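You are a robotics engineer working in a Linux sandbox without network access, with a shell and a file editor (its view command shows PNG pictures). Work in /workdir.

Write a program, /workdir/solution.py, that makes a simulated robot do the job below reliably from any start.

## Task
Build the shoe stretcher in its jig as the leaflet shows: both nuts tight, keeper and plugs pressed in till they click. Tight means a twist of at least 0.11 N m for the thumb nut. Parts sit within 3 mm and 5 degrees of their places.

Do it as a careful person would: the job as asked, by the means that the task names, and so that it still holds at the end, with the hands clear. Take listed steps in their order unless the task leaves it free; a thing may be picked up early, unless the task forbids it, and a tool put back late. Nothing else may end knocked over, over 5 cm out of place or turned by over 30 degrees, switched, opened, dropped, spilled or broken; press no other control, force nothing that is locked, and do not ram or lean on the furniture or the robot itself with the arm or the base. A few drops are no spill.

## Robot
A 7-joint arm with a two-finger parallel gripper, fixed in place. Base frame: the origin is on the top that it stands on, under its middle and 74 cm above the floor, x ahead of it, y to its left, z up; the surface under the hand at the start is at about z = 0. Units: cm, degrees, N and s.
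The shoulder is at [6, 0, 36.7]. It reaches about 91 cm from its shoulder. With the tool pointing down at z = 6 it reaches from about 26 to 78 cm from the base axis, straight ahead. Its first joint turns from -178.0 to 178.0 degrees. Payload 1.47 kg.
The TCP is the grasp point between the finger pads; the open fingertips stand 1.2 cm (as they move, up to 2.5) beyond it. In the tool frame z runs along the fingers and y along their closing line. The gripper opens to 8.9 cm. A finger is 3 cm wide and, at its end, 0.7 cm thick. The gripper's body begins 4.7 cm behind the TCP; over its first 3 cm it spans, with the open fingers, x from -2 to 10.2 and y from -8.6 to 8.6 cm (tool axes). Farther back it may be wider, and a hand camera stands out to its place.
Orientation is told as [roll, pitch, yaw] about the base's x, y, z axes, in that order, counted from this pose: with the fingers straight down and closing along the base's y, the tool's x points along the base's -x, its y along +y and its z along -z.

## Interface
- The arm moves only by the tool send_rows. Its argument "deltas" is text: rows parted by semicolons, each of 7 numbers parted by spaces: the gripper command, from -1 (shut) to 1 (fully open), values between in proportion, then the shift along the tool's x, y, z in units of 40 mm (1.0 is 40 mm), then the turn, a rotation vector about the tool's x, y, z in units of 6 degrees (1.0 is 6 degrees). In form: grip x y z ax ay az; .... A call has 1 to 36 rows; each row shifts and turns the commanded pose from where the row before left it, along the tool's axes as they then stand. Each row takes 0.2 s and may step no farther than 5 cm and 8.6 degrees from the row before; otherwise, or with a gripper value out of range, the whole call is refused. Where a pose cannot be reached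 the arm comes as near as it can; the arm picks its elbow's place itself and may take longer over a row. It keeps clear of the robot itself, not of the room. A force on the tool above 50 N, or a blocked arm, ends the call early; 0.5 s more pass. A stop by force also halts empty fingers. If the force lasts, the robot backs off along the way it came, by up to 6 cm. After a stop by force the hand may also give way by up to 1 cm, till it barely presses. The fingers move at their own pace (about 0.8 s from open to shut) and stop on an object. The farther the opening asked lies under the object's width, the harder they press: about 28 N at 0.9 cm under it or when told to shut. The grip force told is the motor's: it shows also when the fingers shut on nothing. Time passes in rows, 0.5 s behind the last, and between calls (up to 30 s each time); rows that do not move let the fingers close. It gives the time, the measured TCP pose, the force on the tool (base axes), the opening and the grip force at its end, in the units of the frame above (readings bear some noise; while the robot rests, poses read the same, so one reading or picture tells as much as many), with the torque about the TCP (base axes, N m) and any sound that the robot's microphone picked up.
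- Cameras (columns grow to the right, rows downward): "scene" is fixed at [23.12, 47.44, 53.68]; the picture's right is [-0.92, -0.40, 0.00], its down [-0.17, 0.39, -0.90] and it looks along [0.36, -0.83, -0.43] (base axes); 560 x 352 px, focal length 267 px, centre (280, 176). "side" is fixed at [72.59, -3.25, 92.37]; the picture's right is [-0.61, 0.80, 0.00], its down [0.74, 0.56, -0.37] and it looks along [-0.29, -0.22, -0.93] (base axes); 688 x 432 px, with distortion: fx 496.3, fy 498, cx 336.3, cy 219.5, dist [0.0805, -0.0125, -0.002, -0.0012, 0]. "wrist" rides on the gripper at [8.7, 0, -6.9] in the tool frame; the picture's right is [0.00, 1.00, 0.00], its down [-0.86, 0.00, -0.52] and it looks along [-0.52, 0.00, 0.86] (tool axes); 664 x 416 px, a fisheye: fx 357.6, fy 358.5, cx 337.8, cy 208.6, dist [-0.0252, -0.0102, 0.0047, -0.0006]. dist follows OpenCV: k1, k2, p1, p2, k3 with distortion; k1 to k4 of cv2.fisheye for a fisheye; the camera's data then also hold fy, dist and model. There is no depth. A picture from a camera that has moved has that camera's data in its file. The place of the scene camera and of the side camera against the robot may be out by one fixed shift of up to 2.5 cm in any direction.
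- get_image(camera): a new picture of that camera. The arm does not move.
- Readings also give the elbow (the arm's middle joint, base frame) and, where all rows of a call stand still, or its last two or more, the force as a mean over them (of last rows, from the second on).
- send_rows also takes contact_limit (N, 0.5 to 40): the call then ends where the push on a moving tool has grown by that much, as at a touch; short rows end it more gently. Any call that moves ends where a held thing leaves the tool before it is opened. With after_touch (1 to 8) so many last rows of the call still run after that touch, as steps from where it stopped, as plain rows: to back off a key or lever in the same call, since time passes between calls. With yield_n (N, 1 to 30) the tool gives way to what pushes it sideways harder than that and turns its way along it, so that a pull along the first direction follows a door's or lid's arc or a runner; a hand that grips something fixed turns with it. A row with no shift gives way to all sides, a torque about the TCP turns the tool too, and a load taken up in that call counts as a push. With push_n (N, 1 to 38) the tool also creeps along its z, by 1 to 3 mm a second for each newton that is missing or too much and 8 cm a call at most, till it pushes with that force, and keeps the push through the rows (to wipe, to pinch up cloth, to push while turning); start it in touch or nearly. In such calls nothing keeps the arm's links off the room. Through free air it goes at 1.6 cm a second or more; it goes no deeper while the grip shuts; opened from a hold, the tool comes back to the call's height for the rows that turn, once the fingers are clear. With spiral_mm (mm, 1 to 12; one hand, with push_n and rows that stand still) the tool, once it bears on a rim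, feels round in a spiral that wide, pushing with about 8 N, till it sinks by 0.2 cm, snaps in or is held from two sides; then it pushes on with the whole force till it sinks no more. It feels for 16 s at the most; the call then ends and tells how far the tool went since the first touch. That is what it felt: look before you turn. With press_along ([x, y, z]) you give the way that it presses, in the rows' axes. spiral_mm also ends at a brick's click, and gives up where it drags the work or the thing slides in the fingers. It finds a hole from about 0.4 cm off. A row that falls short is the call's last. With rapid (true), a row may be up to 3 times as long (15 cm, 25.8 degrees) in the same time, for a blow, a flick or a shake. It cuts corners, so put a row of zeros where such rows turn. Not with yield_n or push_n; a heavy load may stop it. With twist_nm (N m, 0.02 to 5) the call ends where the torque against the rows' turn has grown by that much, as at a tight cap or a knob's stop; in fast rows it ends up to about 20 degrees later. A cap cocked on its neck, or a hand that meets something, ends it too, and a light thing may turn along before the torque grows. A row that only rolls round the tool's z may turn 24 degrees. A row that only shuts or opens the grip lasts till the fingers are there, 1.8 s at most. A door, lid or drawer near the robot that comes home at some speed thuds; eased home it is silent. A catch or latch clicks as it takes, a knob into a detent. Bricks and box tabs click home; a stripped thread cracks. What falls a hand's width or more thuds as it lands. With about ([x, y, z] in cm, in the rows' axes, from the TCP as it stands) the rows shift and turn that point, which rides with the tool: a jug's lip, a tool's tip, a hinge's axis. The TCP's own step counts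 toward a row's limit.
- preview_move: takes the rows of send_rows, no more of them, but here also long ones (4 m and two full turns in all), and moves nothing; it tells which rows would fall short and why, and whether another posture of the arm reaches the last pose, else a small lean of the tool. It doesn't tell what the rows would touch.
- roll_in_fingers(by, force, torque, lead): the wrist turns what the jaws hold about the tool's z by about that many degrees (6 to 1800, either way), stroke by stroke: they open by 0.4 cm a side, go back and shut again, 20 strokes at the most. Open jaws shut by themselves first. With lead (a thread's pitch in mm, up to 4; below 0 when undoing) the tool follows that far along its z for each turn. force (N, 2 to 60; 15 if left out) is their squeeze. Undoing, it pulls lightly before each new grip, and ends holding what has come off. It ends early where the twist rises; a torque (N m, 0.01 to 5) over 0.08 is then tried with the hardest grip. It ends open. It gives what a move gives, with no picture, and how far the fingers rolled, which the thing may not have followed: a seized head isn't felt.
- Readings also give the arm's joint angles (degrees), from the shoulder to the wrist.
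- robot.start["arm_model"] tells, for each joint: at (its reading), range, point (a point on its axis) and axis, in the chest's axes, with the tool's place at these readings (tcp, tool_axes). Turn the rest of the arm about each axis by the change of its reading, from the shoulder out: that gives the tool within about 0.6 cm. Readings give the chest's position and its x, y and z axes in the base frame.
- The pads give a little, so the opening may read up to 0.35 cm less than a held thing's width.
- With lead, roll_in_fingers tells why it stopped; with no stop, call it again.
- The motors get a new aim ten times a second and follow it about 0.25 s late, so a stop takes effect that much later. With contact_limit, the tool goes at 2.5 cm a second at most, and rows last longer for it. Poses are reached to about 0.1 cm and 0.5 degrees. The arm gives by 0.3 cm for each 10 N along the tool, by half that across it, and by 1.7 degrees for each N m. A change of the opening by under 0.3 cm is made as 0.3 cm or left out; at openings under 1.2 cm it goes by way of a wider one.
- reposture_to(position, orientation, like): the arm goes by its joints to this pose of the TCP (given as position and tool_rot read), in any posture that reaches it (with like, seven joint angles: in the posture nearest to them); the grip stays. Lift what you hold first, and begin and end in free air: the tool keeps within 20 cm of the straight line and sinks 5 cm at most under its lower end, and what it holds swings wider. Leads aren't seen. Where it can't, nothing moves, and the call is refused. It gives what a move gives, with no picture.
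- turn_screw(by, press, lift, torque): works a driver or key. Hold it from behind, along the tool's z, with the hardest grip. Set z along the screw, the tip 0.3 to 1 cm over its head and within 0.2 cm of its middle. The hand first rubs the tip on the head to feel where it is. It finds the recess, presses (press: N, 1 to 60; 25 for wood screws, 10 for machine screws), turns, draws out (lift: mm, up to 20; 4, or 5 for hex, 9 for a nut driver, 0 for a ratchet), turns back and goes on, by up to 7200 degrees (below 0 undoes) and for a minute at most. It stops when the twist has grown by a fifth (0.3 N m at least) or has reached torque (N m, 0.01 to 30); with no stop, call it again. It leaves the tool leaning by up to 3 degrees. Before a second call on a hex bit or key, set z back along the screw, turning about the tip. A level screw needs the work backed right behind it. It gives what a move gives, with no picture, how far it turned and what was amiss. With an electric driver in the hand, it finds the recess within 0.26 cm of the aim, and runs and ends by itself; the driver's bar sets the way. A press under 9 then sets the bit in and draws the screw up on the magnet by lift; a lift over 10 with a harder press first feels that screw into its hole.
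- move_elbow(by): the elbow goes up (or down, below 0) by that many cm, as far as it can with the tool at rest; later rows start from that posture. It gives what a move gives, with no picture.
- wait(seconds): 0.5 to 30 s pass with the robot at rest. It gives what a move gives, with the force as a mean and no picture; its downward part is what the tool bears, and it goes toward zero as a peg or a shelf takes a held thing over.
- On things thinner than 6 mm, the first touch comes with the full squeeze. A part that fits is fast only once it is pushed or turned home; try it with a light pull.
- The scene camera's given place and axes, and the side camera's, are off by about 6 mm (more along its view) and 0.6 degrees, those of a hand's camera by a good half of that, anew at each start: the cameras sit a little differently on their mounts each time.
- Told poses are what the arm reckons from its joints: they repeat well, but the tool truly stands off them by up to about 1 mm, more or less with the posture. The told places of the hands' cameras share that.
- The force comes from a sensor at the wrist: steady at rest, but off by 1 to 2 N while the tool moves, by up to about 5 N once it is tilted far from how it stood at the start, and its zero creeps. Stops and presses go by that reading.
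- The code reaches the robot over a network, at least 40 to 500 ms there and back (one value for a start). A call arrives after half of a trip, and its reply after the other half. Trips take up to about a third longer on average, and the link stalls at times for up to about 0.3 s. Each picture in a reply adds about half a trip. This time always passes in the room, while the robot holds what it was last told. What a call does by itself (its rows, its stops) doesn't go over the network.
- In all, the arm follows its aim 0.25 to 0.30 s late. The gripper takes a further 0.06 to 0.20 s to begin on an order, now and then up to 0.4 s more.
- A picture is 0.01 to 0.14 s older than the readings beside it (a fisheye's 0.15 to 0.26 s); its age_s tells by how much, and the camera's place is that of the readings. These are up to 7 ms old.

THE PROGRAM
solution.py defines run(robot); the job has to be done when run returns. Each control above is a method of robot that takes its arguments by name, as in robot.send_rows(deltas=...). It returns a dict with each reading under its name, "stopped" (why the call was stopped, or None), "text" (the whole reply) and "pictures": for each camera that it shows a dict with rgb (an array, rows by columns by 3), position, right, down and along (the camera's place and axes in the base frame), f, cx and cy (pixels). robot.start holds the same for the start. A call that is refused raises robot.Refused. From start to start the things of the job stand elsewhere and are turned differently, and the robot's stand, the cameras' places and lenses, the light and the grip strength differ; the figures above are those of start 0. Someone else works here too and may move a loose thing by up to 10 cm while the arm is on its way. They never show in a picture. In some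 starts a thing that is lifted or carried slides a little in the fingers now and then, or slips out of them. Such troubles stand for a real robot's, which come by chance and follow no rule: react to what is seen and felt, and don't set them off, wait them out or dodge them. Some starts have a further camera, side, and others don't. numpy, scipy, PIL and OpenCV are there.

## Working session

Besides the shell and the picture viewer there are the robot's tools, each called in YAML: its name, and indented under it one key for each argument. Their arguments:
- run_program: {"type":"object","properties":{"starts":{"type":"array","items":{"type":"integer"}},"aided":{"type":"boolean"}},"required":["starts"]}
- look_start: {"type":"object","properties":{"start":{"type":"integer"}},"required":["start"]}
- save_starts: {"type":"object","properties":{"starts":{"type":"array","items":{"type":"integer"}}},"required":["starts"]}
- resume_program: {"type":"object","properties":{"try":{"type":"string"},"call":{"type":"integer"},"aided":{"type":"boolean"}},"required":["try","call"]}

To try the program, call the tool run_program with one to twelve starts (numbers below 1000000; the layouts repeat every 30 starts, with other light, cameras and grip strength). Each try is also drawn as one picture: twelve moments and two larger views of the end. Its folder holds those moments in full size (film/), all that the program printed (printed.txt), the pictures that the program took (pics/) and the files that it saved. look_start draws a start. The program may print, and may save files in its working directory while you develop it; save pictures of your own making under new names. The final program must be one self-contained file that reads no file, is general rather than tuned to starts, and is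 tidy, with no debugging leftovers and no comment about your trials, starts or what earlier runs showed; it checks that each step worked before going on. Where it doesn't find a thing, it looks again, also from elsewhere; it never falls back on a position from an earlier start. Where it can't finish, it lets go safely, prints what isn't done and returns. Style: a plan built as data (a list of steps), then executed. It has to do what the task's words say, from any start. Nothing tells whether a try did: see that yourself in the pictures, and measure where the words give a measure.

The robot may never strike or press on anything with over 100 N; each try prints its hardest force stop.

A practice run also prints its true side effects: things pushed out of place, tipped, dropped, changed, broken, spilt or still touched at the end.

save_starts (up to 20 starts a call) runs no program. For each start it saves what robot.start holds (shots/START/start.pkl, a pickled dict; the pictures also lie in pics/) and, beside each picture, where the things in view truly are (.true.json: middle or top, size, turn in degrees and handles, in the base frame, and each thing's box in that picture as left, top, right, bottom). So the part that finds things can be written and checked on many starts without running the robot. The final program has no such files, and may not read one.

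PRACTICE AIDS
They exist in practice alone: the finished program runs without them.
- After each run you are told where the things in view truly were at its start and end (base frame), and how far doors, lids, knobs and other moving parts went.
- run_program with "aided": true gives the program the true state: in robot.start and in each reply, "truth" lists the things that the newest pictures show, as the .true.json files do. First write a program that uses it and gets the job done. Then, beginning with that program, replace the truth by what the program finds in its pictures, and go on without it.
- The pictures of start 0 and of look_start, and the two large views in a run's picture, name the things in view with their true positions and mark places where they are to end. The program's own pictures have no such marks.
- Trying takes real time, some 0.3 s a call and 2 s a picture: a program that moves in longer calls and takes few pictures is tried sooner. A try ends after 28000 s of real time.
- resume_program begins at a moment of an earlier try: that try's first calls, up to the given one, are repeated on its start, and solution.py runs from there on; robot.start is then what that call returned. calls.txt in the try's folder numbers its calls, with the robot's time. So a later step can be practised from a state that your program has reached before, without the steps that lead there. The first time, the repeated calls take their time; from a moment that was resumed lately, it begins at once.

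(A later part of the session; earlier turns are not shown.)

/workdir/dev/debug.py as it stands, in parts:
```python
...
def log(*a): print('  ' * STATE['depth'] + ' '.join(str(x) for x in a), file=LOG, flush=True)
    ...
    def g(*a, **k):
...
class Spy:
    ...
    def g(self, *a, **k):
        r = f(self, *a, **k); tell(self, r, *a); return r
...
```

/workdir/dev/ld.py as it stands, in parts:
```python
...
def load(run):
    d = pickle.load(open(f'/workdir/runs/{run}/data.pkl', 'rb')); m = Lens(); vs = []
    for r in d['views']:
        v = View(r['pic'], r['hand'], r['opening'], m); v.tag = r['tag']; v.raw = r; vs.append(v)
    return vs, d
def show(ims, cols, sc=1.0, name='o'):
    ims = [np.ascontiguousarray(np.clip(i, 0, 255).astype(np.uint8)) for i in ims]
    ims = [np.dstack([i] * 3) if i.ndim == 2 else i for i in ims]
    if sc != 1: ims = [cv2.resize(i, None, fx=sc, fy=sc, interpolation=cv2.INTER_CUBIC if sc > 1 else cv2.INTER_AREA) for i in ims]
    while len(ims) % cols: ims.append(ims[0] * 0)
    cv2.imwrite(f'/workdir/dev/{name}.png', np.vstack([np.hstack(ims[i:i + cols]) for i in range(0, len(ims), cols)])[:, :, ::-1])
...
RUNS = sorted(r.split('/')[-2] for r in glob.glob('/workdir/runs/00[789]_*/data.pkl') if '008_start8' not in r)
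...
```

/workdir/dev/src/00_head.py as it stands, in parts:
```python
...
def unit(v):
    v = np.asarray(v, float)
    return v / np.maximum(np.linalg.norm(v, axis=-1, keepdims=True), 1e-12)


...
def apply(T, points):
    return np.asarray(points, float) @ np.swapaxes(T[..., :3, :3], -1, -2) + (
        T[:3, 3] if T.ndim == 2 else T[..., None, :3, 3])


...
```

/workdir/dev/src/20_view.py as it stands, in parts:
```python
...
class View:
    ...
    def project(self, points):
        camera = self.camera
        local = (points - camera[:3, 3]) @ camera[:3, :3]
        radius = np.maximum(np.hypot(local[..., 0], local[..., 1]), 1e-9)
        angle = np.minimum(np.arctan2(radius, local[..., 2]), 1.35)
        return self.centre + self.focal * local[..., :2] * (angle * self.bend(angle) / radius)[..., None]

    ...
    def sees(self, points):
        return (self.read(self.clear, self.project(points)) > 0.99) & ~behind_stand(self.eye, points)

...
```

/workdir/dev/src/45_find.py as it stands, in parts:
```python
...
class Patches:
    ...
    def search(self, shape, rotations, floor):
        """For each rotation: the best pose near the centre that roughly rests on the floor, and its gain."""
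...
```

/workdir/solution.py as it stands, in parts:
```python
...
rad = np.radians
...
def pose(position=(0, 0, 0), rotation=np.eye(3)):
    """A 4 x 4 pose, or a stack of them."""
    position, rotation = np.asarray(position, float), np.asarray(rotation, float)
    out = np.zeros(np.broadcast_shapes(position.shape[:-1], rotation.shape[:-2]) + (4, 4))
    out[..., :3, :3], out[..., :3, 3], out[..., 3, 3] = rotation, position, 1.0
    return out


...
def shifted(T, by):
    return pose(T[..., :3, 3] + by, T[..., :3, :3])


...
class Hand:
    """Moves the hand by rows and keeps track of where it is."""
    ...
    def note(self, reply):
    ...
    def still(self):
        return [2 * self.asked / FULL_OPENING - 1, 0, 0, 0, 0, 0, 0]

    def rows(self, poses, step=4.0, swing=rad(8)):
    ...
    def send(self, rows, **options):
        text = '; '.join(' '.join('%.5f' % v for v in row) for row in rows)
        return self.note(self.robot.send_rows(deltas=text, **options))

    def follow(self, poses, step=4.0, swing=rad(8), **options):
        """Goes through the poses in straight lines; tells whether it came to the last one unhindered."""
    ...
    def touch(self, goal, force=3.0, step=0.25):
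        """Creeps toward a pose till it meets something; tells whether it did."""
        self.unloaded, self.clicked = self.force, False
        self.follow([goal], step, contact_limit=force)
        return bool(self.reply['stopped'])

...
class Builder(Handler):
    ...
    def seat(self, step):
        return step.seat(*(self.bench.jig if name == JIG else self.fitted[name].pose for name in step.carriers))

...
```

```bash
cd /workdir; grep -n "" runs/019_start0/log.txt | sed -n 1,200p | cut -c1-230 | awk 'NR>=60 && NR<=150'
```

```text
60:      touch False [0.06 0.02 0.17]
61:  > inspect  <toe half [32.46 37.39  0.04] y-29.8 t0.2 s6.00> [call 50, t 94]
62:    #52 reposture_to  p[15.99, -63.05, 14.47] q[-76  50  -2  72  -5  64 134] F[-0.3, 0.8, -0.2] M[-0.03, -0.03, -0.04] w4.63  
63:    view 12 q [-80.  47.  -2.  83.  -4.  54. 131.]
64:    #56 send_rows {} p[10.36, -61.21, 24.07] q[-98  25  13 101  -9  43  36] F[-1.1, 0.5, -0.7] M[-0.03, -0.1, 0.02] w8.89 stopped in row 22: the force on the tool passed its limit at 65 N (the readings are from after the stop) 
65:    TROUBLE stopped on the way: stopped in row 22: the force on the tool passed its limit at 65 N (the readings are from after the stop); the commanded pose is now the measured one
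66:  TROUBLE stopped on the way: stopped in row 22: the force on the tool passed its limit at 65 N (the readings are from after the stop); the commanded pose is now the measured one
67:> recover  [call 56, t 109]
68:  #58 send_rows {} p[8.55, -61.03, 27.05] q[-101   22   15  102   -5   44   20] F[-1.3, 0.8, -2.4] M[-0.12, -0.14, 0.03] w8.89 stopped in row 5: the force on the tool passed its limit at 60 N (the readings are from after the st
69:  TROUBLE stopped on the way: stopped in row 5: the force on the tool passed its limit at 60 N (the readings are from after the stop); the commanded pose is now the measured one
70:> do  left toe half [call 58, t 112]
71:  #63 reposture_to  p[39.62, -22.8, 29.71] q[-35   6   0 112   3  81   6] F[0.1, -0.1, 0.2] M[0.02, 0.01, 0.0] w8.89  
72:  view 13 q [-35.  10.  -1. 118.   3.  71.   7.]
73:  view 14 q [-16.   9.   9. 118. -15.  23.  21.]
74:  notice_small + <knurled nut [-51.41 -17.55   0.05] y176.9 t0.0 s0.45>  TRUE toe half d[28.71 25.75 -1.45] dyaw 91.8 tilt 0
75:  view 15 q [ -43.   40.   23.   83.  -34.   48. -126.]
76:  view 16 q [-104.   30.   11.   79.   20.   89. -127.]
77:  notice_big + <toe half [32.48 37.4  -0.18] y-30.5 t0.0 s5.95>  TRUE toe half d[-0.06 -0.04 -0.23] dyaw -0.7 tilt 0
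78:  > inspect  <toe half [32.48 37.4  -0.18] y-30.5 t0.0 s5.95> [call 71, t 138]
79:    view 17 q [ -89.   47.    7.   83.   -0.   54. -129.]
80:    #78 reposture_to  p[14.68, -61.11, 14.62] q[-81  37  -1  96   2  40 -27] F[0.6, 2.3, 1.1] M[-0.29, 0.01, 0.19] w8.89  
81:    #79 send_rows {} p[15.09, -62.18, 13.42] q[-82  37   0 101   4  28 -29] F[0.7, -0.5, 0.9] M[0.08, 0.05, 0.01] w8.89 stopped in row 2: the force on the tool passed its limit at 86 N (the readings are from after the stop) 
82:    TROUBLE stopped on the way: stopped in row 2: the force on the tool passed its limit at 86 N (the readings are from after the stop); the commanded pose is now the measured one
83:  TROUBLE stopped on the way: stopped in row 2: the force on the tool passed its limit at 86 N (the readings are from after the stop); the commanded pose is now the measured one
84:> recover  [call 79, t 151]
85:> do  left toe half [call 80, t 153]
86:  > inspect  <toe half [32.48 37.4  -0.18] y-30.5 t0.0 s5.95> [call 80, t 153]
87:    #81 send_rows {} p[14.81, -62.22, 14.01] q[-83  36   0 103   6  27 -30] F[-0.1, 0.7, 0.8] M[-0.05, -0.05, 0.03] w8.89 stopped in row 3: the force on the tool passed its limit at 77 N (the readings are from after the stop) 
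88:    TROUBLE stopped on the way: stopped in row 3: the force on the tool passed its limit at 77 N (the readings are from after the stop); the commanded pose is now the measured one
89:  TROUBLE stopped on the way: stopped in row 3: the force on the tool passed its limit at 77 N (the readings are from after the stop); the commanded pose is now the measured one
90:> recover  [call 81, t 154]
91:> do  left toe half [call 82, t 156]
92:  > inspect  <toe half [32.48 37.4  -0.18] y-30.5 t0.0 s5.95> [call 82, t 156]
93:    #83 send_rows {} p[14.64, -62.48, 16.44] q[-83  33   0 103   6  28 -30] F[-0.3, 1.3, 1.1] M[-0.11, -0.03, 0.01] w8.89 stopped in row 3: the force on the tool passed its limit at 50 N (the readings are from after the stop) 
94:    TROUBLE stopped on the way: stopped in row 3: the force on the tool passed its limit at 50 N (the readings are from after the stop); the commanded pose is now the measured one
95:  TROUBLE stopped on the way: stopped in row 3: the force on the tool passed its limit at 50 N (the readings are from after the stop); the commanded pose is now the measured one
96:> recover  [call 83, t 157]
97:> do  left toe half [call 84, t 158]
98:  > inspect  <toe half [32.48 37.4  -0.18] y-30.5 t0.0 s5.95> [call 84, t 158]
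99:    #85 send_rows {} p[14.62, -62.61, 17.98] q[-82  31   0 103   6  29 -30] F[-0.4, 1.7, 0.2] M[-0.11, -0.06, 0.0] w8.89 stopped in row 3: the force on the tool passed its limit at 50 N (the readings are from after the stop) 
100:    TROUBLE stopped on the way: stopped in row 3: the force on the tool passed its limit at 50 N (the readings are from after the stop); the commanded pose is now the measured one
101:  TROUBLE stopped on the way: stopped in row 3: the force on the tool passed its limit at 50 N (the readings are from after the stop); the commanded pose is now the measured one
102:> recover  [call 85, t 159]
103:> do  left toe half [call 86, t 160]
104:  > inspect  <toe half [32.48 37.4  -0.18] y-30.5 t0.0 s5.95> [call 86, t 160]
105:    #87 send_rows {} p[14.73, -62.8, 20.19] q[-82  29   0 103   7  30 -31] F[-0.5, 0.4, -1.2] M[-0.08, -0.09, 0.01] w8.89 stopped in row 3: the force on the tool passed its limit at 50 N (the readings are from after the stop) 
106:    TROUBLE stopped on the way: stopped in row 3: the force on the tool passed its limit at 50 N (the readings are from after the stop); the commanded pose is now the measured one
107:  TROUBLE stopped on the way: stopped in row 3: the force on the tool passed its limit at 50 N (the readings are from after the stop); the commanded pose is now the measured one
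108:> recover  [call 87, t 162]
109:> do  left toe half [call 88, t 163]
110:  > inspect  <toe half [32.48 37.4  -0.18] y-30.5 t0.0 s5.95> [call 88, t 163]
111:    #89 send_rows {} p[14.69, -63.01, 22.71] q[-82  27   0 102   7  33 -31] F[-0.2, 0.2, -0.3] M[-0.02, -0.01, 0.02] w8.89 stopped in row 3: the force on the tool passed its limit at 50 N (the readings are from after the stop)
112:    TROUBLE stopped on the way: stopped in row 3: the force on the tool passed its limit at 50 N (the readings are from after the stop); the commanded pose is now the measured one
113:  TROUBLE stopped on the way: stopped in row 3: the force on the tool passed its limit at 50 N (the readings are from after the stop); the commanded pose is now the measured one
114:> recover  [call 89, t 164]
115:end calls 92 views 18 clock 167 cpu 16
```

```bash
cd /workdir; sed -n 28,61p runs/019_start0/log.txt | cut -c1-230; ls runs/019_start0 runs/019_start0/film
```

```text
  notice_small + <knurled nut [43.97 11.   -0.07] y176.9 t0.1 s0.95> 
  notice_small + <knurled nut [42.39 18.45 -0.01] y-177.4 t0.1 s0.90> 
> do  left toe half [call 17, t 28]
  > inspect  <spindle [-0.51 -8.28  1.98] y80.0 t3.6 s0.57> [call 17, t 28]
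    view 6 q [-37.  14.  11. 131.  -6.  34.  53.]
    view 7 q [-54.  16.  35. 132. -14.  35. -54.]
  < inspect True <spindle [-0.52 -8.22  2.01] y79.7 t4.1 s0.60> TRUE spreader spindle d[-0.12 -0.12  0.01] dyaw -0.4 tilt 4
  > put_aside  <spindle [-0.52 -8.22  2.01] y79.7 t4.1 s0.60> [call 21, t 41]
    < choose_grasp <grasp c0.70 w1.0 open 2.4/2.4 lean 14/10 q[-18.  31.  -0. 132. -44.  20. -55.]>
    > take  <spindle [-0.52 -8.22  2.01] y79.7 t4.1 s0.60>  [call 21, t 41]
      #23 reposture_to  p[48.81, -14.59, 15.7] q[-19  12   0 132   1  33 -64] F[-0.1, -0.4, -0.1] M[0.07, -0.02, 0.0] w8.89  
      view 8 q [-10.  26.  -6. 135. -32.  21. -65.]
      fit spindle (v8) moved [ 0.06 -0.06  0.  ] [-0.   -0.   -0.07] agreed 0.65 -> [-0.58 -8.16  2.01] y79.7 t4.1 T spreader spindle d[-0.05 -0.18  0.01] dyaw -0.5 tilt 4
      #28 send_rows {'contact_limit': 6} p[46.87, -14.29, 3.46] q[ -9  31  -8 133 -34  17 -62] F[0.0, 0.1, -0.3] M[-0.02, -0.01, 0.02] w2.44  
    > set_down    2.40 [call 30, t 53]
      #32 send_rows {'contact_limit': 4} p[42.5, -4.58, 3.03] q[ -2  27  -2 140 -11  21 -24] F[0.4, -0.1, -0.6] M[0.0, -0.03, 0.02] w0.99 stopped in row 8: TOUCH 
      touch True [0.05 0.02 0.08]
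  > inspect  <toe half [-30.06   0.62  -0.09] y93.0 t0.6 s6.05> [call 34, t 62]
    view 9 q [-19.  73.  -1.  38.   4.  64. -21.]
    view 10 q [-16.  75. -10.  34.   7.  66.  25.]
  < inspect True <toe half [-30.     0.55  -0.  ] y93.3 t0.0 s6.00> TRUE toe half d[-0.07 -0.08 -0.05] dyaw 0.1 tilt 0
  < choose_grasp None
  < choose_grasp None
  > put_aside  <toe half [-30.     0.55  -0.  ] y93.3 t0.0 s6.00>  [call 39, t 72]
    < choose_grasp <grasp c1.89 w3.3 open 4.7/4.7 lean 10/10 q[-15.  84.  -0.  31. -11.  63.  77.]>
    < choose_grasp <grasp c1.98 w3.6 open 5.0/5.0 lean 10/10 q[-82.  57.  -0.  80. -10.  49. -45.]>
    > take  <toe half [-30.     0.55  -0.  ] y93.3 t0.0 s6.00>  [call 39, t 72]
      view 11 q [ -8.  78. -19.  39.  10.  62.  70.]
      fit toe half (v11) moved [0.06 0.08 0.01] [ 0.02  0.01 -0.04] agreed 0.85 -> [-30.06   0.47   0.01] y93.3 t0.0 T toe half d[-0.   -0.01 -0.04] dyaw 0.1 tilt 0
      #44 send_rows {'contact_limit': 6} p[75.73, -22.19, 3.72] q[-10  84 -18  29   9  63  71] F[-0.1, 0.0, 0.3] M[0.02, -0.03, 0.01] w4.68  
    > set_down    4.70 [call 46, t 82]
      #48 send_rows {'contact_limit': 4} p[15.99, -63.15, 3.69] q[-55  69 -38  68  33  60 116] F[0.8, -0.6, 1.3] M[-0.04, -0.01, 0.01] w3.33  
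      touch False [0.06 0.02 0.17]
  > inspect  <toe half [32.46 37.39  0.04] y-29.8 t0.2 s6.00> [call 50, t 94]
runs/019_start0:
calls.txt
data.pkl
film
film.png
log.txt
pics
printed.txt
solution.py

runs/019_start0/film:
00_0s.png
01_12s.png
02_28s.png
03_43s.png
04_57s.png
05_69s.png
06_90s.png
07_103s.png
08_116s.png
09_137s.png
10_154s.png
11_167s.png
```

View /workdir/runs/019_start0/film.png

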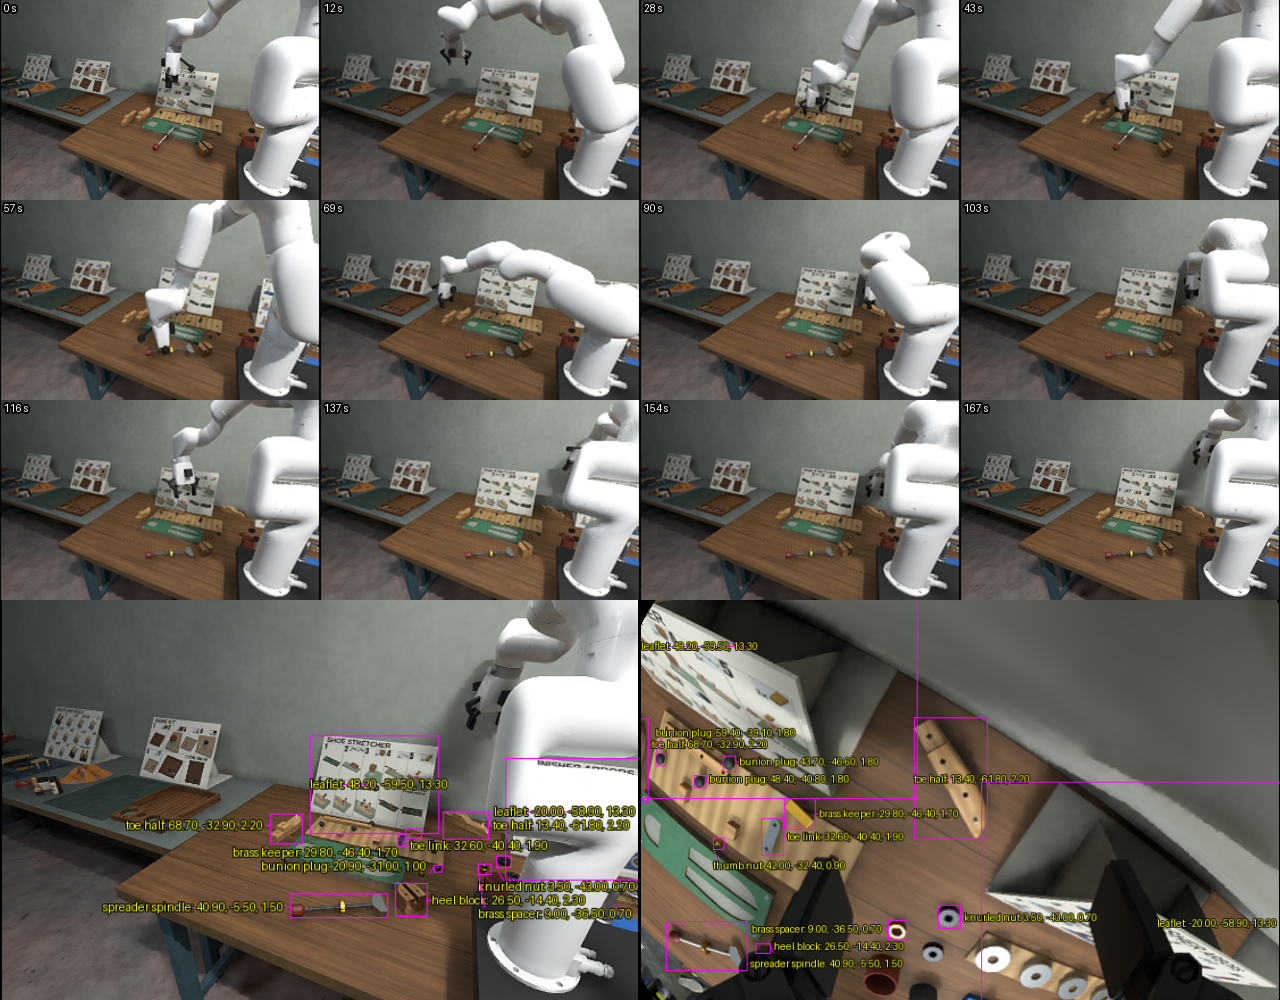

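```bash
cd /workdir/dev; cat > t_wall.py <<'E'
from ld import *
ims=[]
for r in RUNS[:12]:
    vs,d=load(r); J=d['jig']; sv=[v for v in vs if v.tag in('survey','over')]
    sc=3
    a=np.arange(-70,80,1/sc); b=np.arange(70,-45,-1/sc); A,B=np.meshgrid(a,b); P=apply(J,np.stack([A,B,A*0],-1).reshape(-1,3))
    best=np.zeros(len(P)); im=np.zeros((len(P),3))
    for v in sv:
        u=v.project(P); ok=v.sees(P); w=ok*(unit(v.eye-P)[:,2])
        col=cv2.remap(v.rgb,np.float32(u.reshape(len(b),len(a),2)),None,cv2.INTER_LINEAR).reshape(-1,3)
        im[w>best]=col[w>best]; best=np.maximum(best,w)
    im=np.ascontiguousarray(np.uint8(np.clip(im*1.2,0,255)).reshape(len(b),len(a),3))
    for y in (30,40,50): cv2.line(im,(0,int((70-y)*sc)),(20,int((70-y)*sc)),(255,255,0)); cv2.line(im,(210,int((70-y)*sc)),(230,int((70-y)*sc)),(255,255,0));cv2.line(im,(300,int((70-y)*sc)),(320,int((70-y)*sc)),(255,255,0))
    cv2.putText(im,r,(5,340),0,.4,(255,255,255))
    ims.append(im)
show(ims,3,0.95)
E
python t_wall.py
```

```text
(no output)
```

View /workdir/dev/o.png

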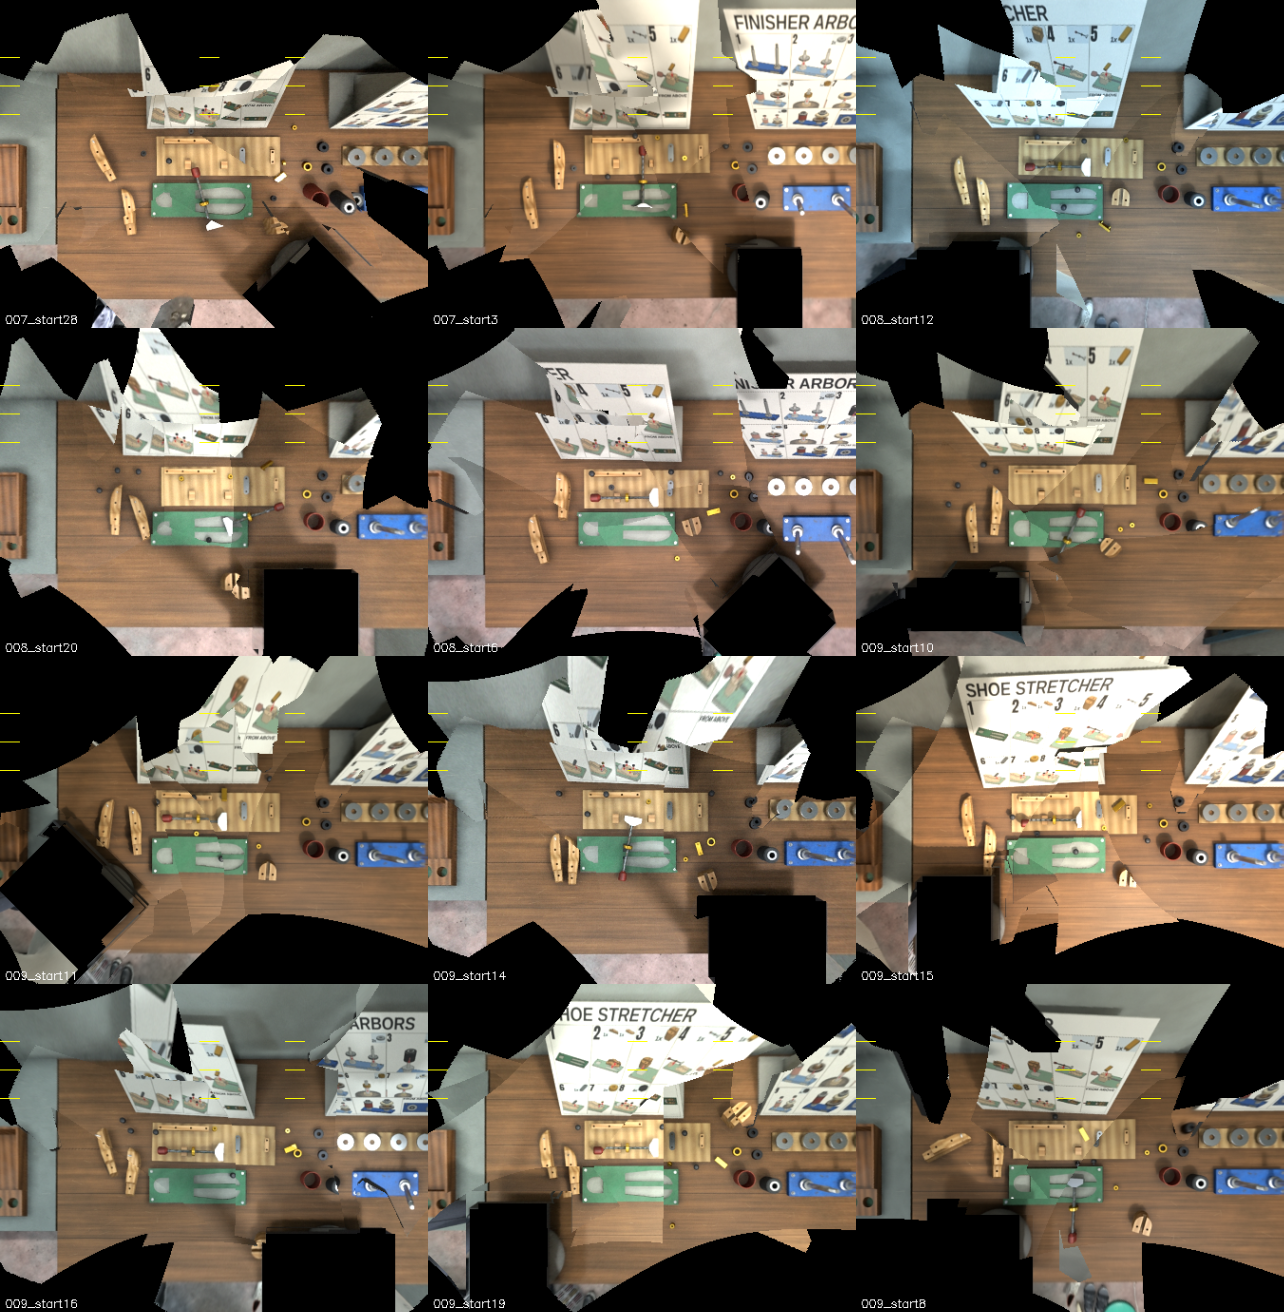

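```bash
cd /workdir; dev/sm 019_start5 | cut -c1-330 | tail -n +9; dev/sm 019_start1 | cut -c1-330; dev/lg 019_start4 '> do  left instep' 30 220
```

```text
Rnut#266: l10/10 T0.43 r720 r720 r682! r1! | chk [0.01, 0.03, -0.09] a0.77
LinstepP#303: l0/0 T0.83 T0.72 11N* | chk [-0.02, -0.07, 0.02] a0.94
RinstepP#337: l0/0 HAND[-0.15, -0.02, -0.06] t3 T0.79 T0.79 T0.88 T0.83 T0.87 T0.83 T0.84 T0.87 T0.86 T0.88 T0.87 T0.87 T0.88 T0.87 T0.88 T0.87 T0.89 HAND[-0.01, 0.0, 0.38] t3 !!the right instep plug has turned in the fingers T- 
RinstepP#418: ASIDE(plug t180) T- l0/0 T0.84 T0.81 T0.82 T0.67 8N* | chk [0.03, -0.03, -0.09] a0.92
LfrontP#478: ASIDE(plug t180) T- ASIDE(plug t180) !!the plug is no longer where it was 
LfrontP#511: l0/0 T0.85 T0.79 T0.86 T0.85 T0.84 T0.84 T0.85 T0.84 T0.87 T0.86 T0.85 T0.87 T0.83 T0.85 T0.87 T0.86 T0.86 T0.80 T0.86 T0.85 T0.78 T0.84 T0.84 T0.86 T0.85 T0.83 T0.83 T0.84 T0.85 T0.83 T0.85 T0.83 T0.83 T0.83 T0.81 T0.78 T0.82 T0.82 T0.82 T0.82 T0.77 T0.81 T0.83 T0.80 T0.79 T0.80 T0.80 T0.82 T0.80 T0.80 T0.80 !!the 
LfrontP#695: l0/0 T0.82 T0.90 T0.89 T0.83 T0.86 T0.89 T0.88 T0.86 T0.89 T0.83 T0.87 T0.87 T0.86 T0.87 T0.86 T0.86 T0.86 T0.78 T0.85 T0.85 T0.86 T0.86 T0.84 T0.81 T0.83 T0.86 T0.78 T0.83 T0.84 T0.83 T0.84 T0.82 T0.82 T0.83 T0.73 T0.74 T0.79 T0.79 T0.80 T0.78 T0.83 T0.83 T0.81 T0.82 T0.83 T0.81 T0.80 T0.81 T0.81 T0.79 T0.80 !!the 
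LfrontP#879: l0/0 T0.89 T0.85 T0.86 T0.87 T0.86 T0.86 T0.86 T0.83 T0.86 T0.83 T0.87 T0.84 T0.85 T0.84 T0.85 T0.84 T0.87 T0.78 T0.80 T0.81 T0.74 T0.76 T0.78 T0.81 T0.81 T0.82 T0.83 T0.84 T0.83 T0.81 T0.84 T0.81 T0.82 T0.81 HAND[-0.1, 0.04, -0.17] t5 T0.79 T0.80 T0.78 T0.79 T0.77 T0.80 T0.79 T0.79 T0.79 T0.78 T0.79 T0.78 T0.79 T0.
LfrontP#1065: ASIDE(plug t180) !!the plug is no longer where it was 
LfrontP#1080: ASIDE(plug t180) T- ASIDE(plug t180) T- ASIDE(plug t180) !!the plug is no longer where it was 
LfrontP#1129: ASIDE(plug t180) T- ASIDE(plug t180) T- ASIDE(plug t180) T- ASIDE(plug t180) T- ASIDE(plug t180) T- ASIDE(plug t180) T- ASIDE(plug t180) T- ASIDE(plug t180) T- ASIDE(plug t180) T- ASIDE(plug t180) T- ASIDE(plug t180) T- ASIDE(plug t180) T- !!the left front plug cannot be got at 
end calls 1338 views 168 clock 2889 cpu 185
== 019_start1
Ltoe#17: ASIDE(plug t0) T- l0/0 T0.04 | chk [0.06, -0.01, 0.11] a0.82
Rtoe#58: l0/0 T0.06 | chk [0.0, 0.03, 0.04] a0.88
heel block#83: l10/10 T-0.06 | chk [0.05, 0.05, -0.06] a0.99
spindle#110: l0/0 T-0.08 | chk [0.05, 0.06, -0.08] a0.65
keeper#133: l0/0 T0.07 18N* | chk [-0.11, 0.04, -0.09] a0.93
toe link#164: l0/0 T0.32 | chk [0.04, 0.03, -0.06] a0.50
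Lnut#189: l0/0 T1.03 T0.44 r720 r720 r686! r2! | chk [0.01, 0.02, -0.1] a0.85
Rnut#227: l0/0 T1.01 T0.44 r720 r720 r720 r29! r1! | chk [-0.03, -0.03, -0.06] a0.86
LinstepP#269: l0/0 T0.71 8N* | chk [-0.0, 0.02, -0.06] a0.97
RinstepP#298: l0/0 T0.78 T0.73 T0.87 T0.86 T0.87 T0.89 T0.75 8N* | chk [-0.04, 0.07, -0.08] a0.98
LfrontP#346: l0/0 T0.73 T0.78 T0.84 T0.85 T0.82 T0.79 T0.68 10N* | chk [-0.09, -0.04, -0.06] a0.97
RfrontP#400: l0/0 T0.62 37N noclick 0.20 PRESS T0.55 12N* | chk [-0.0, 0.03, 0.04] a0.94
end calls 451 views 82 clock 1137 cpu 30
> do  left instep plug [call 262, t 828]
  > inspect  <plug [12.01 18.41  0.7 ] y0.2 t0.0 s0.90> [call 262, t 828]
  < inspect True <plug [12.1  18.5   0.79] y-120.4 t2.5 s0.88> TRUE bunion plug d[-0.02 -0.   -0.01] dyaw 87.8 tilt 0
  < choose_grasp <grasp c0.56 w1.9 open 3.3/3.3 lean 2/0 q[ 51.  42.   0. 110.   1.  26.  13.]>
  > take  <plug [12.1  18.5   0.79] y-120.4 t2.5 s0.88>  [call 266, t 836]
    fit plug (v61) moved [ 0.    0.01 -0.  ] [-0. -0. -0.] agreed 0.88 -> [12.1  18.51  0.78] y-120.4 t2.5 T bunion plug d[-0.02  0.01 -0.02] dyaw 87.8 tilt 0
    #271 send_rows {'contact_limit': 6} p[40.89, 42.92, 4.42] q[ 38  42  12 108 -16  27  25] F[0.0, -0.3, 0.3] M[0.05, -0.01, 0.0] w3.24  
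  > insert  left instep plug [call 273, t 849]
    fit plug (v62) moved [-0.    0.    0.01] [-0.12  0.16 -0.  ] agreed 0.87 -> [3.72 2.1  6.93] y-119.9 t0.0 
    fit plug (v62) moved [0.04 0.03 0.07] [ 0.16 -0.21 -0.  ] agreed 0.88 -> [3.77 2.14 6.99] y-119.9 t0.4 
    in hand  TRUE bunion plug d[ 0.06  0.02 -0.07] dyaw 87.3 tilt 2
    fit toe half (v62) moved [-0.01  0.03 -0.01] [-0.   -0.   -0.11] agreed 1.00 -> [6.68 2.59 1.19] y0.0 t0.0 T toe half d[-0.08  0.02 -0.06] dyaw 0.2 tilt 0
    #278 send_rows {'contact_limit': 3.0} p[32.59, 26.63, 8.92] q[ 26  14  16 147 -13  18  17] F[-0.1, 0.1, 1.5] M[-0.04, 0.02, 0.01] w1.84 stopped in row 6: TOUCH 
    touch True [0.04 0.04 1.06]
    #281 send_rows {'contact_limit': 3.0} p[32.65, 26.68, 8.97] q[ 26  14  16 147 -13  18  17] F[-0.1, -0.7, 0.2] M[0.11, -0.01, 0.01] w1.84 stopped in row 4: TOUCH 
    touch True [-0.02  0.    1.11]
    #284 send_rows {'contact_limit': 3.0} p[32.45, 26.5, 8.96] q[ 26  14  16 148 -13  17  17] F[0.2, -0.3, 0.9] M[0.05, 0.03, 0.0] w1.84 stopped in row 5: TOUCH 
    touch True [0.02 0.   1.1 ]
    #287 send_rows {'contact_limit': 3.0} p[32.59, 26.65, 8.96] q[ 26  14  16 147 -13  18  18] F[1.2, -0.7, 1.1] M[0.07, 0.06, 0.01] w1.84 stopped in row 6: TOUCH 
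    touch True [ 0.05 -0.09  1.1 ]
    #290 send_rows {'contact_limit': 3.0} p[32.56, 26.48, 8.97] q[ 26  14  16 148 -12  18  17] F[0.2, -0.4, 1.1] M[0.09, 0.04, 0.01] w1.84 stopped in row 5: TOUCH 
    touch True [-0.01  0.04  1.11]
    #293 send_rows {'contact_limit': 3.0} p[32.46, 26.66, 8.97] q[ 26  14  16 148 -12  18  18] F[1.6, -0.9, 2.0] M[0.05, 0.01, 0.01] w1.84 stopped in row 5: TOUCH 
    touch True [0.04 0.01 1.11]
    #296 send_rows {'contact_limit': 3.0} p[32.61, 26.55, 8.97] q[ 26  14  16 148 -13  17  18] F[0.2, -0.4, 0.0] M[0.08, 0.02, -0.01] w1.84 stopped in row 5: TOUCH 
    touch True [-0.08  0.02  1.11]
    #299 send_rows {'contact_limit': 3.0} p[32.8, 26.72, 8.97] q[ 26  15  16 147 -13  18  17] F[-0.3, -0.7, 0.8] M[0.11, -0.04, 0.01] w1.84 stopped in row 5: TOUCH 
    touch True [ 0.01 -0.04  1.11]
    #302 send_rows {'contact_limit': 3.0} p[32.3, 26.41, 8.97] q[ 26  14  16 148 -12  18  17] F[0.0, -0.3, 0.4] M[0.07, -0.02, 0.01] w1.84 stopped in row 5: TOUCH 
    touch True [-0.02 -0.    1.11]
```

```bash
cd /workdir/dev; cat > t_tap.py <<'E'
import re,sys,numpy as np,cv2
def series(run):
    out=[];cur=None;step=''
    for l in open(f'/workdir/runs/{run}/log.txt'):
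        s=l.strip()
        if s.startswith('> do'): step=s[6:].split('[')[0]
        if s.startswith('in hand') and 'plug' in step: cur=dict(step=step,taps=[],hand=s); out.append(cur)
        m=re.search(r"contact_limit': 3.0} p\[(.*?)\] q.*F\[(.*?)\] M\[(.*?)\]",s)
        if m and cur is not None and 'plug' in step: p=[float(x) for g in m.groups() for x in g.split(',')]
        if s.startswith('touch') and cur is not None and 'plug' in step and p: cur['taps'].append(p+[float(re.findall(r'-?\d+\.\d*',s)[-1])-0.25])
        if s.startswith('touch'): p=None
        if s.startswith(('pushed','TROUBLE','> ')) and cur is not None and cur['taps']: cur['end']=s[:20]; cur=None
    return out
tiles=[]
for run in sys.argv[1:]:
    for s in series(run):
        t=np.array(s['taps'])
        if len(t)<4: continue
        im=np.full((200,200,3),255,np.uint8); c=t[0,:2]
        for k,r in enumerate(t):
            u=(100+(r[:2]-c)*250*(1,-1)).astype(int); d=r[-1]-np.median(t[:,-1])
            col=(0,0,255) if d<-0.1 else (0,130,255) if d<-0.045 else (120,120,120)
            cv2.putText(im,'%d'%round(r[-1]*100),(u[0]-8,u[1]+4),0,.38,col,1,cv2.LINE_AA)
        cv2.putText(im,run[-2:]+s['step'][:14]+' '+s.get('end','')[:6],(2,10),0,.35,(255,0,0)); cv2.rectangle(im,(0,0),(199,199),(0,0,0))
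        tiles.append(im)
while len(tiles)%7: tiles.append(tiles[0]*0)
cv2.imwrite('o.png',np.vstack([np.hstack(tiles[i:i+7]) for i in range(0,min(len(tiles),35),7)]))
E
python t_tap.py 019_start4 019_start5 019_start1
```

```text
(no output)
```

View /workdir/dev/o.png

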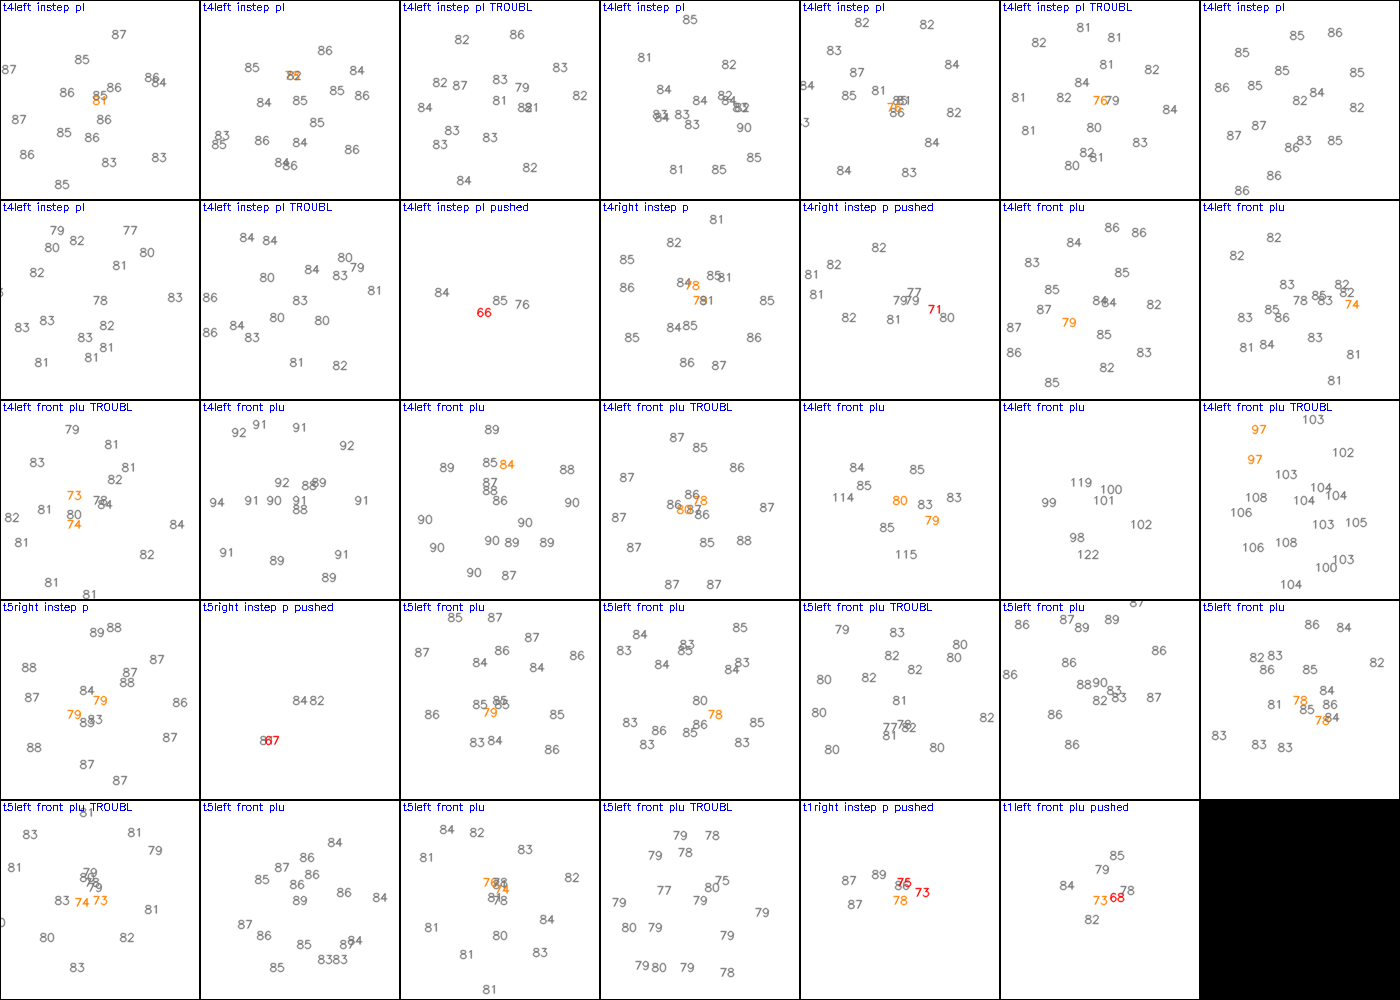

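```bash
cd /workdir; for r in 019_start1 019_start4 019_start5; do grep -B9 "pushed" runs/$r/log.txt | grep -v "^--" | grep "send_rows\|pushed\|touch" | cut -c1-170 | sed 's/q\[[^]]*\]//' | tail -n 22; echo; done; sed -n 1,12p runs/019_start4/calls.txt | cut -c1-200; grep -n "^27[3-9]" runs/019_start4/calls.txt | cut -c1-200
```

```text
    #332 send_rows {'contact_limit': 3.0} p[37.72, 22.32, 8.75]  F[0.0, 0.1, 0.9] M[-0.03, 0.02, 0.0] w1.87 stopped in row 6: TOUCH 
    touch True [-0.07  0.04  1.  ]
  #338 send_rows {} p[37.62, 22.24, 8.02]  F[4.1, 2.1, 8.3] M[0.07, -0.1, 0.01] w1.87  {'heard': 'snap'}
  pushed 8 N clicked True over floor 0.15
    #377 send_rows {'contact_limit': 3.0} p[43.56, 27.27, 7.52]  F[0.0, -0.2, 0.1] M[0.04, 0.0, 0.0] w1.84 stopped in row 5: TOUCH 
    touch True [-0.    0.01  1.1 ]
    #380 send_rows {'contact_limit': 3.0} p[43.46, 27.01, 7.49]  F[-0.3, -0.4, 0.6] M[0.04, 0.0, 0.0] w1.84 stopped in row 5: TOUCH 
    touch True [0.04 0.01 1.07]
    #383 send_rows {'contact_limit': 3.0} p[43.5, 27.21, 7.46]  F[1.2, -2.1, 0.3] M[0.0, -0.06, 0.02] w1.84 stopped in row 5: TOUCH 
    touch True [ 0.09 -0.05  1.04]
    #386 send_rows {'contact_limit': 3.0} p[43.56, 27.1, 7.35]  F[-0.2, 0.4, 0.4] M[0.02, -0.03, 0.01] w1.84 stopped in row 7: TOUCH 
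    touch True [-0.01  0.1   0.93]
  #392 send_rows {} p[43.55, 27.08, 6.64]  F[1.7, -1.3, 9.8] M[0.0, 0.03, 0.02] w1.84  {'heard': 'snap'}
  pushed 10 N clicked True over floor 0.13
    #410 send_rows {'contact_limit': 6} p[44.78, 46.4, 3.44]  F[0.0, -0.1, 0.1] M[0.02, 0.0, 0.0] w3.26  
    #417 send_rows {'contact_limit': 3.0} p[43.37, 21.82, 7.21]  F[0.1, -0.3, 0.3] M[0.04, 0.02, 0.0] w1.87 stopped in row 8: TOUCH 
    touch True [-0.07 -0.    0.87]
  pushed 37 N clicked False over floor 0.20
    #437 send_rows {'contact_limit': 3.0} p[42.7, 21.83, 7.98]  F[0.2, -0.2, 0.7] M[0.02, -0.05, 0.0] w0.00 stopped in row 10: TOUCH 
    touch True [0.1  0.01 0.8 ]
    #442 send_rows {} p[42.64, 21.73, 7.64]  F[2.8, 0.4, 11.5] M[0.04, -0.1, 0.01] w0.00  {'heard': 'snap'}
    pushed 12 N clicked True over floor 0.54

    #834 send_rows {'contact_limit': 3.0} p[32.56, 26.69, 8.85]  F[0.4, -0.1, 1.0] M[0.03, 0.07, 0.0] w1.87 stopped in row 5: TOUCH 
    touch True [-0.05  0.02  1.09]
    #837 send_rows {'contact_limit': 3.0} p[32.88, 26.64, 8.77]  F[-0.8, -0.3, 0.9] M[-0.02, -0.03, 0.0] w1.87 stopped in row 6: TOUC
    touch True [-0.03 -0.04  1.01]
    #840 send_rows {'contact_limit': 3.0} p[32.73, 26.61, 8.67]  F[0.6, -0.1, 0.8] M[0.09, 0.07, 0.01] w1.87 stopped in row 7: TOUCH 
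    touch True [0.05 0.07 0.91]
  #845 send_rows {} p[32.68, 26.62, 8.05]  F[1.6, 1.5, 8.4] M[0.04, -0.06, 0.0] w1.87  {'heard': 'snap'}
  pushed 8 N clicked True over floor 0.20
    touch True [-0.01  0.04  1.07]
    #1158 send_rows {'contact_limit': 3.0} p[32.35, 22.43, 8.99]  F[-0.6, 0.3, 1.1] M[-0.04, -0.06, 0.01] w1.84 stopped in row 5: TOU
    touch True [-0.03 -0.07  1.06]
    #1161 send_rows {'contact_limit': 3.0} p[32.89, 22.26, 8.98]  F[-1.0, 0.3, 1.0] M[-0.04, -0.13, 0.01] w1.84 stopped in row 5: TOU
    touch True [0.01 0.06 1.05]
    #1164 send_rows {'contact_limit': 3.0} p[32.37, 22.35, 8.99]  F[-0.7, -0.1, 1.0] M[0.01, -0.07, 0.0] w1.84 stopped in row 5: TOUC
    touch True [0.03 0.03 1.06]
    #1167 send_rows {'contact_limit': 3.0} p[32.84, 22.29, 8.89]  F[-1.0, -0.6, 2.4] M[0.02, -0.06, 0.01] w1.84 stopped in row 6: TOU
    touch True [-0.07 -0.09  0.96]
  pushed 31 N clicked False over floor 0.01
    #1184 send_rows {'contact_limit': 3.0} p[33.0, 22.32, 9.44]  F[-0.8, 0.2, 1.5] M[-0.06, -0.08, 0.01] w0.00 stopped in row 11: TOUCH 
    touch True [0.06 0.09 0.86]
    #1191 send_rows {} p[32.7, 22.25, 8.87]  F[-2.9, 2.1, 21.4] M[0.07, -0.01, 0.02] w0.00  {'heard': 'snap'}
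    pushed 21 N clicked True over floor 0.39

    touch True [0.01 0.01 0.52]
  pushed 0 N clicked False over floor -0.11
    #179 send_rows {'contact_limit': 3.0} p[24.32, -7.0, 9.6]  F[0.0, 0.0, 1.1] M[-0.01, 0.0, 0.0] w0.00 stopped in row 11: TOUCH 
    touch True [-0.01 -0.02  0.55]
    #183 send_rows {} p[24.35, -6.97, 9.46]  F[-2.2, -0.2, 25.7] M[-0.04, 0.02, 0.01] w0.00  {'heard': 'snap'}
    pushed 26 N clicked True over floor 0.48
    #320 send_rows {'contact_limit': 3.0} p[26.61, -22.6, 8.94]  F[0.2, 0.1, -0.3] M[0.01, 0.01, 0.0] w1.85 stopped in row 5: TOUCH 
    touch True [-0.04  0.04  1.08]
    #323 send_rows {'contact_limit': 3.0} p[26.5, -22.64, 8.83]  F[0.0, 0.5, 0.9] M[0.0, 0.04, 0.0] w1.85 stopped in row 6: TOUCH 
    touch True [0.   0.   0.97]
  #329 send_rows {} p[26.44, -22.54, 8.13]  F[4.0, -4.2, 10.3] M[-0.18, -0.04, 0.0] w1.85  {'heard': 'snap'}
  pushed 11 N clicked True over floor 0.22
    #454 send_rows {'contact_limit': 3.0} p[22.43, -22.52, 8.95]  F[0.2, 0.5, -0.7] M[-0.06, 0.02, 0.0] w1.85 stopped in row 5: TOUCH
    touch True [0.02 0.05 1.09]
    #457 send_rows {'contact_limit': 3.0} p[22.3, -22.68, 8.92]  F[0.3, 0.0, -0.5] M[-0.04, 0.08, 0.01] w1.85 stopped in row 5: TOUCH
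    touch True [ 0.04 -0.11  1.06]
    #460 send_rows {'contact_limit': 3.0} p[22.5, -22.52, 8.93]  F[0.4, 0.2, -0.7] M[-0.02, 0.06, 0.01] w1.85 stopped in row 5: TOUCH
    touch True [-0.06  0.05  1.07]
    #463 send_rows {'contact_limit': 3.0} p[22.32, -22.68, 8.78]  F[-0.3, 0.3, 0.1] M[-0.04, 0.05, 0.01] w1.85 stopped in row 6: TOUC
    touch True [-0.02  0.02  0.92]
  #468 send_rows {} p[22.21, -22.64, 8.02]  F[4.5, -1.5, 7.3] M[-0.12, -0.06, 0.01] w1.85  {'heard': 'snap'}
  pushed 8 N clicked True over floor 0.13

1 1.1 s send_rows
2 3.8 s send_rows
3 6.4 s reposture_to
4 10.4 s send_rows
5 10.7 s get_image
6 16.9 s send_rows
7 17.3 s get_image
8 19.0 s send_rows
9 20.6 s reposture_to
10 23.8 s send_rows
11 24.1 s get_image
12 26.9 s send_rows
273:273 849.3 s send_rows
274:274 852.8 s send_rows
275:275 853.1 s get_image
276:276 854.4 s send_rows
277:277 855.7 s send_rows
278:278 857.8 s send_rows
279:279 858.8 s send_rows
```

```bash
cd /workdir; cat dev/mk; cat > dev/x_push.py <<'E'
LOG = open('log.txt', 'w')
np.set_printoptions(precision=2, suppress=True, linewidth=200)
def log(*a): print(*a, file=LOG, flush=True)
def mini(robot):
    h = Hand.__new__(Hand); h.robot = robot; h.asked = 0.0; h.load = np.zeros((0, 3)); h.gripped = 0.0; h.clicked = False
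    h.note(robot.start); h.aim = h.pose; h.unloaded = h.force
    return h
def run(robot):
    h = mini(robot); top = h.pose; seat = shifted(top, -Z * 1.9)
    log('start', top[:3, 3], h.force)
    for r in (0.3, 0.2, 0.13):
        for a in (0, 180, 90, 270, 45, 225, 135, 315):
            off = r * np.array([np.cos(rad(a)), np.sin(rad(a)), 0])
            h.follow([shifted(seat, Z * 1.8 - off * 2), shifted(seat, off + Z * 1.3)], 0.5)
            p0 = h.pose[:3, 3] - seat[:3, 3]
            h.touch(shifted(seat, off), step=0.15); f0 = h.unloaded; m0 = np.array(h.reply['wrist_torque'])
            line = 'off %s at %s touch %s' % (off[:2], p0[:2], h.pose[:3, 3] - seat[:3, 3])
            for k in range(2):
                goal = shifted(h.aim, -Z * 0.2); rows = h.rows([goal], 0.1); h.aim = goal
                h.send(rows + [h.still()] * 3)
                line += ' | %s F%s' % (h.pose[:3, 3] - seat[:3, 3], (h.force - f0).round(1))
            log(line, 'M', np.array(h.reply['wrist_torque']) - m0, h.clicked)
            if h.clicked: return
            h.follow([shifted(h.aim, Z * 1.0)], 0.3)
E
cat dev/src/*.py dev/x_push.py > solution.py
```

```text
#!/bin/bash
cd /workdir/dev; cat src/*.py $1 debug.py > ../solution.py; python -m py_compile ../solution.py && python -m pyflakes ../solution.py 2>/dev/null | grep -v 'imported but\|redefinition' | head
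```

resume_program:
  try: "019_start4"
  call: 276
  aided: true

```text
start 4: the program ran to its end; ended at 1067 s after 120 calls; force stops 0; side effects: stretcher plug0 is still touched; picture: runs/020_start4/film.png
truly, at the start (base frame, cm): toe half middle [6.3, 36.7, 2.2], turned 84.0 degrees; toe half middle [-3.3, 29.5, 2.2], turned 64.0 degrees; heel block middle [58.9, 21.0, 2.3], turned -105.0 degrees; spreader spindle middle [36.6, 16.9, 2.3], turned -126.0 degrees; toe link middle [45.8, 39.3, 1.9], turned 3.0 degrees; brass keeper middle [31.1, 38.0, 1.7], turned -18.0 degrees; thumb nut middle [57.2, 27.0, 0.5], turned 173.0 degrees; bunion plug middle [41.0, 43.0, 1.8], turned 152.0 degrees; bunion plug middle [48.5, 26.7, 1.0], turned 130.0 degrees; thumb nut middle [42.1, 39.0, 1.3], turned 148.0 degrees; bunion plug middle [35.3, 33.7, 1.8], turned -14.0 degrees; bunion plug middle [24.8, 38.0, 1.8], turned 19.0 degrees; sanding sleeve middle [67.8, 27.5, 2.5], turned 0.0 degrees; parts board middle [37.0, 38.6, 1.3], turned 3.0 degrees; brass spacer middle [66.0, 36.5, 0.7], turned 0.0 degrees; rubber drum middle [76.5, 25.5, 2.5], turned 0.0 degrees
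truly, at the end (base frame, cm): toe half middle [35.8, 21.8, 3.4], turned 0.0 degrees; toe half middle [35.8, 27.2, 3.4], turned 0.0 degrees; heel block middle [16.1, 24.5, 3.5], turned 1.0 degrees; spreader spindle middle [19.3, 24.4, 4.6], turned 0.0 degrees; toe link middle [41.4, 24.6, 4.2], turned 1.0 degrees; brass keeper middle [17.0, 24.5, 5.8], turned 1.0 degrees; thumb nut middle [41.4, 22.3, 4.9], turned 161.0 degrees; bunion plug middle [32.6, 26.5, 7.1], turned 153.0 degrees; bunion plug middle [48.5, 26.7, 1.0], turned 130.0 degrees; thumb nut middle [41.4, 26.7, 4.9], turned 131.0 degrees; bunion plug middle [35.3, 33.7, 1.8], turned -14.0 degrees; bunion plug middle [24.8, 38.0, 1.8], turned 19.0 degrees; parts board middle [37.0, 38.6, 1.3], turned 3.0 degrees; leaflet middle [35.3, 59.2, 13.3], turned 0.0 degrees; sanding sleeve middle [67.8, 27.5, 2.5], turned 0.0 degrees; brass spacer middle [66.0, 36.5, 0.7], turned 0.0 degrees
```

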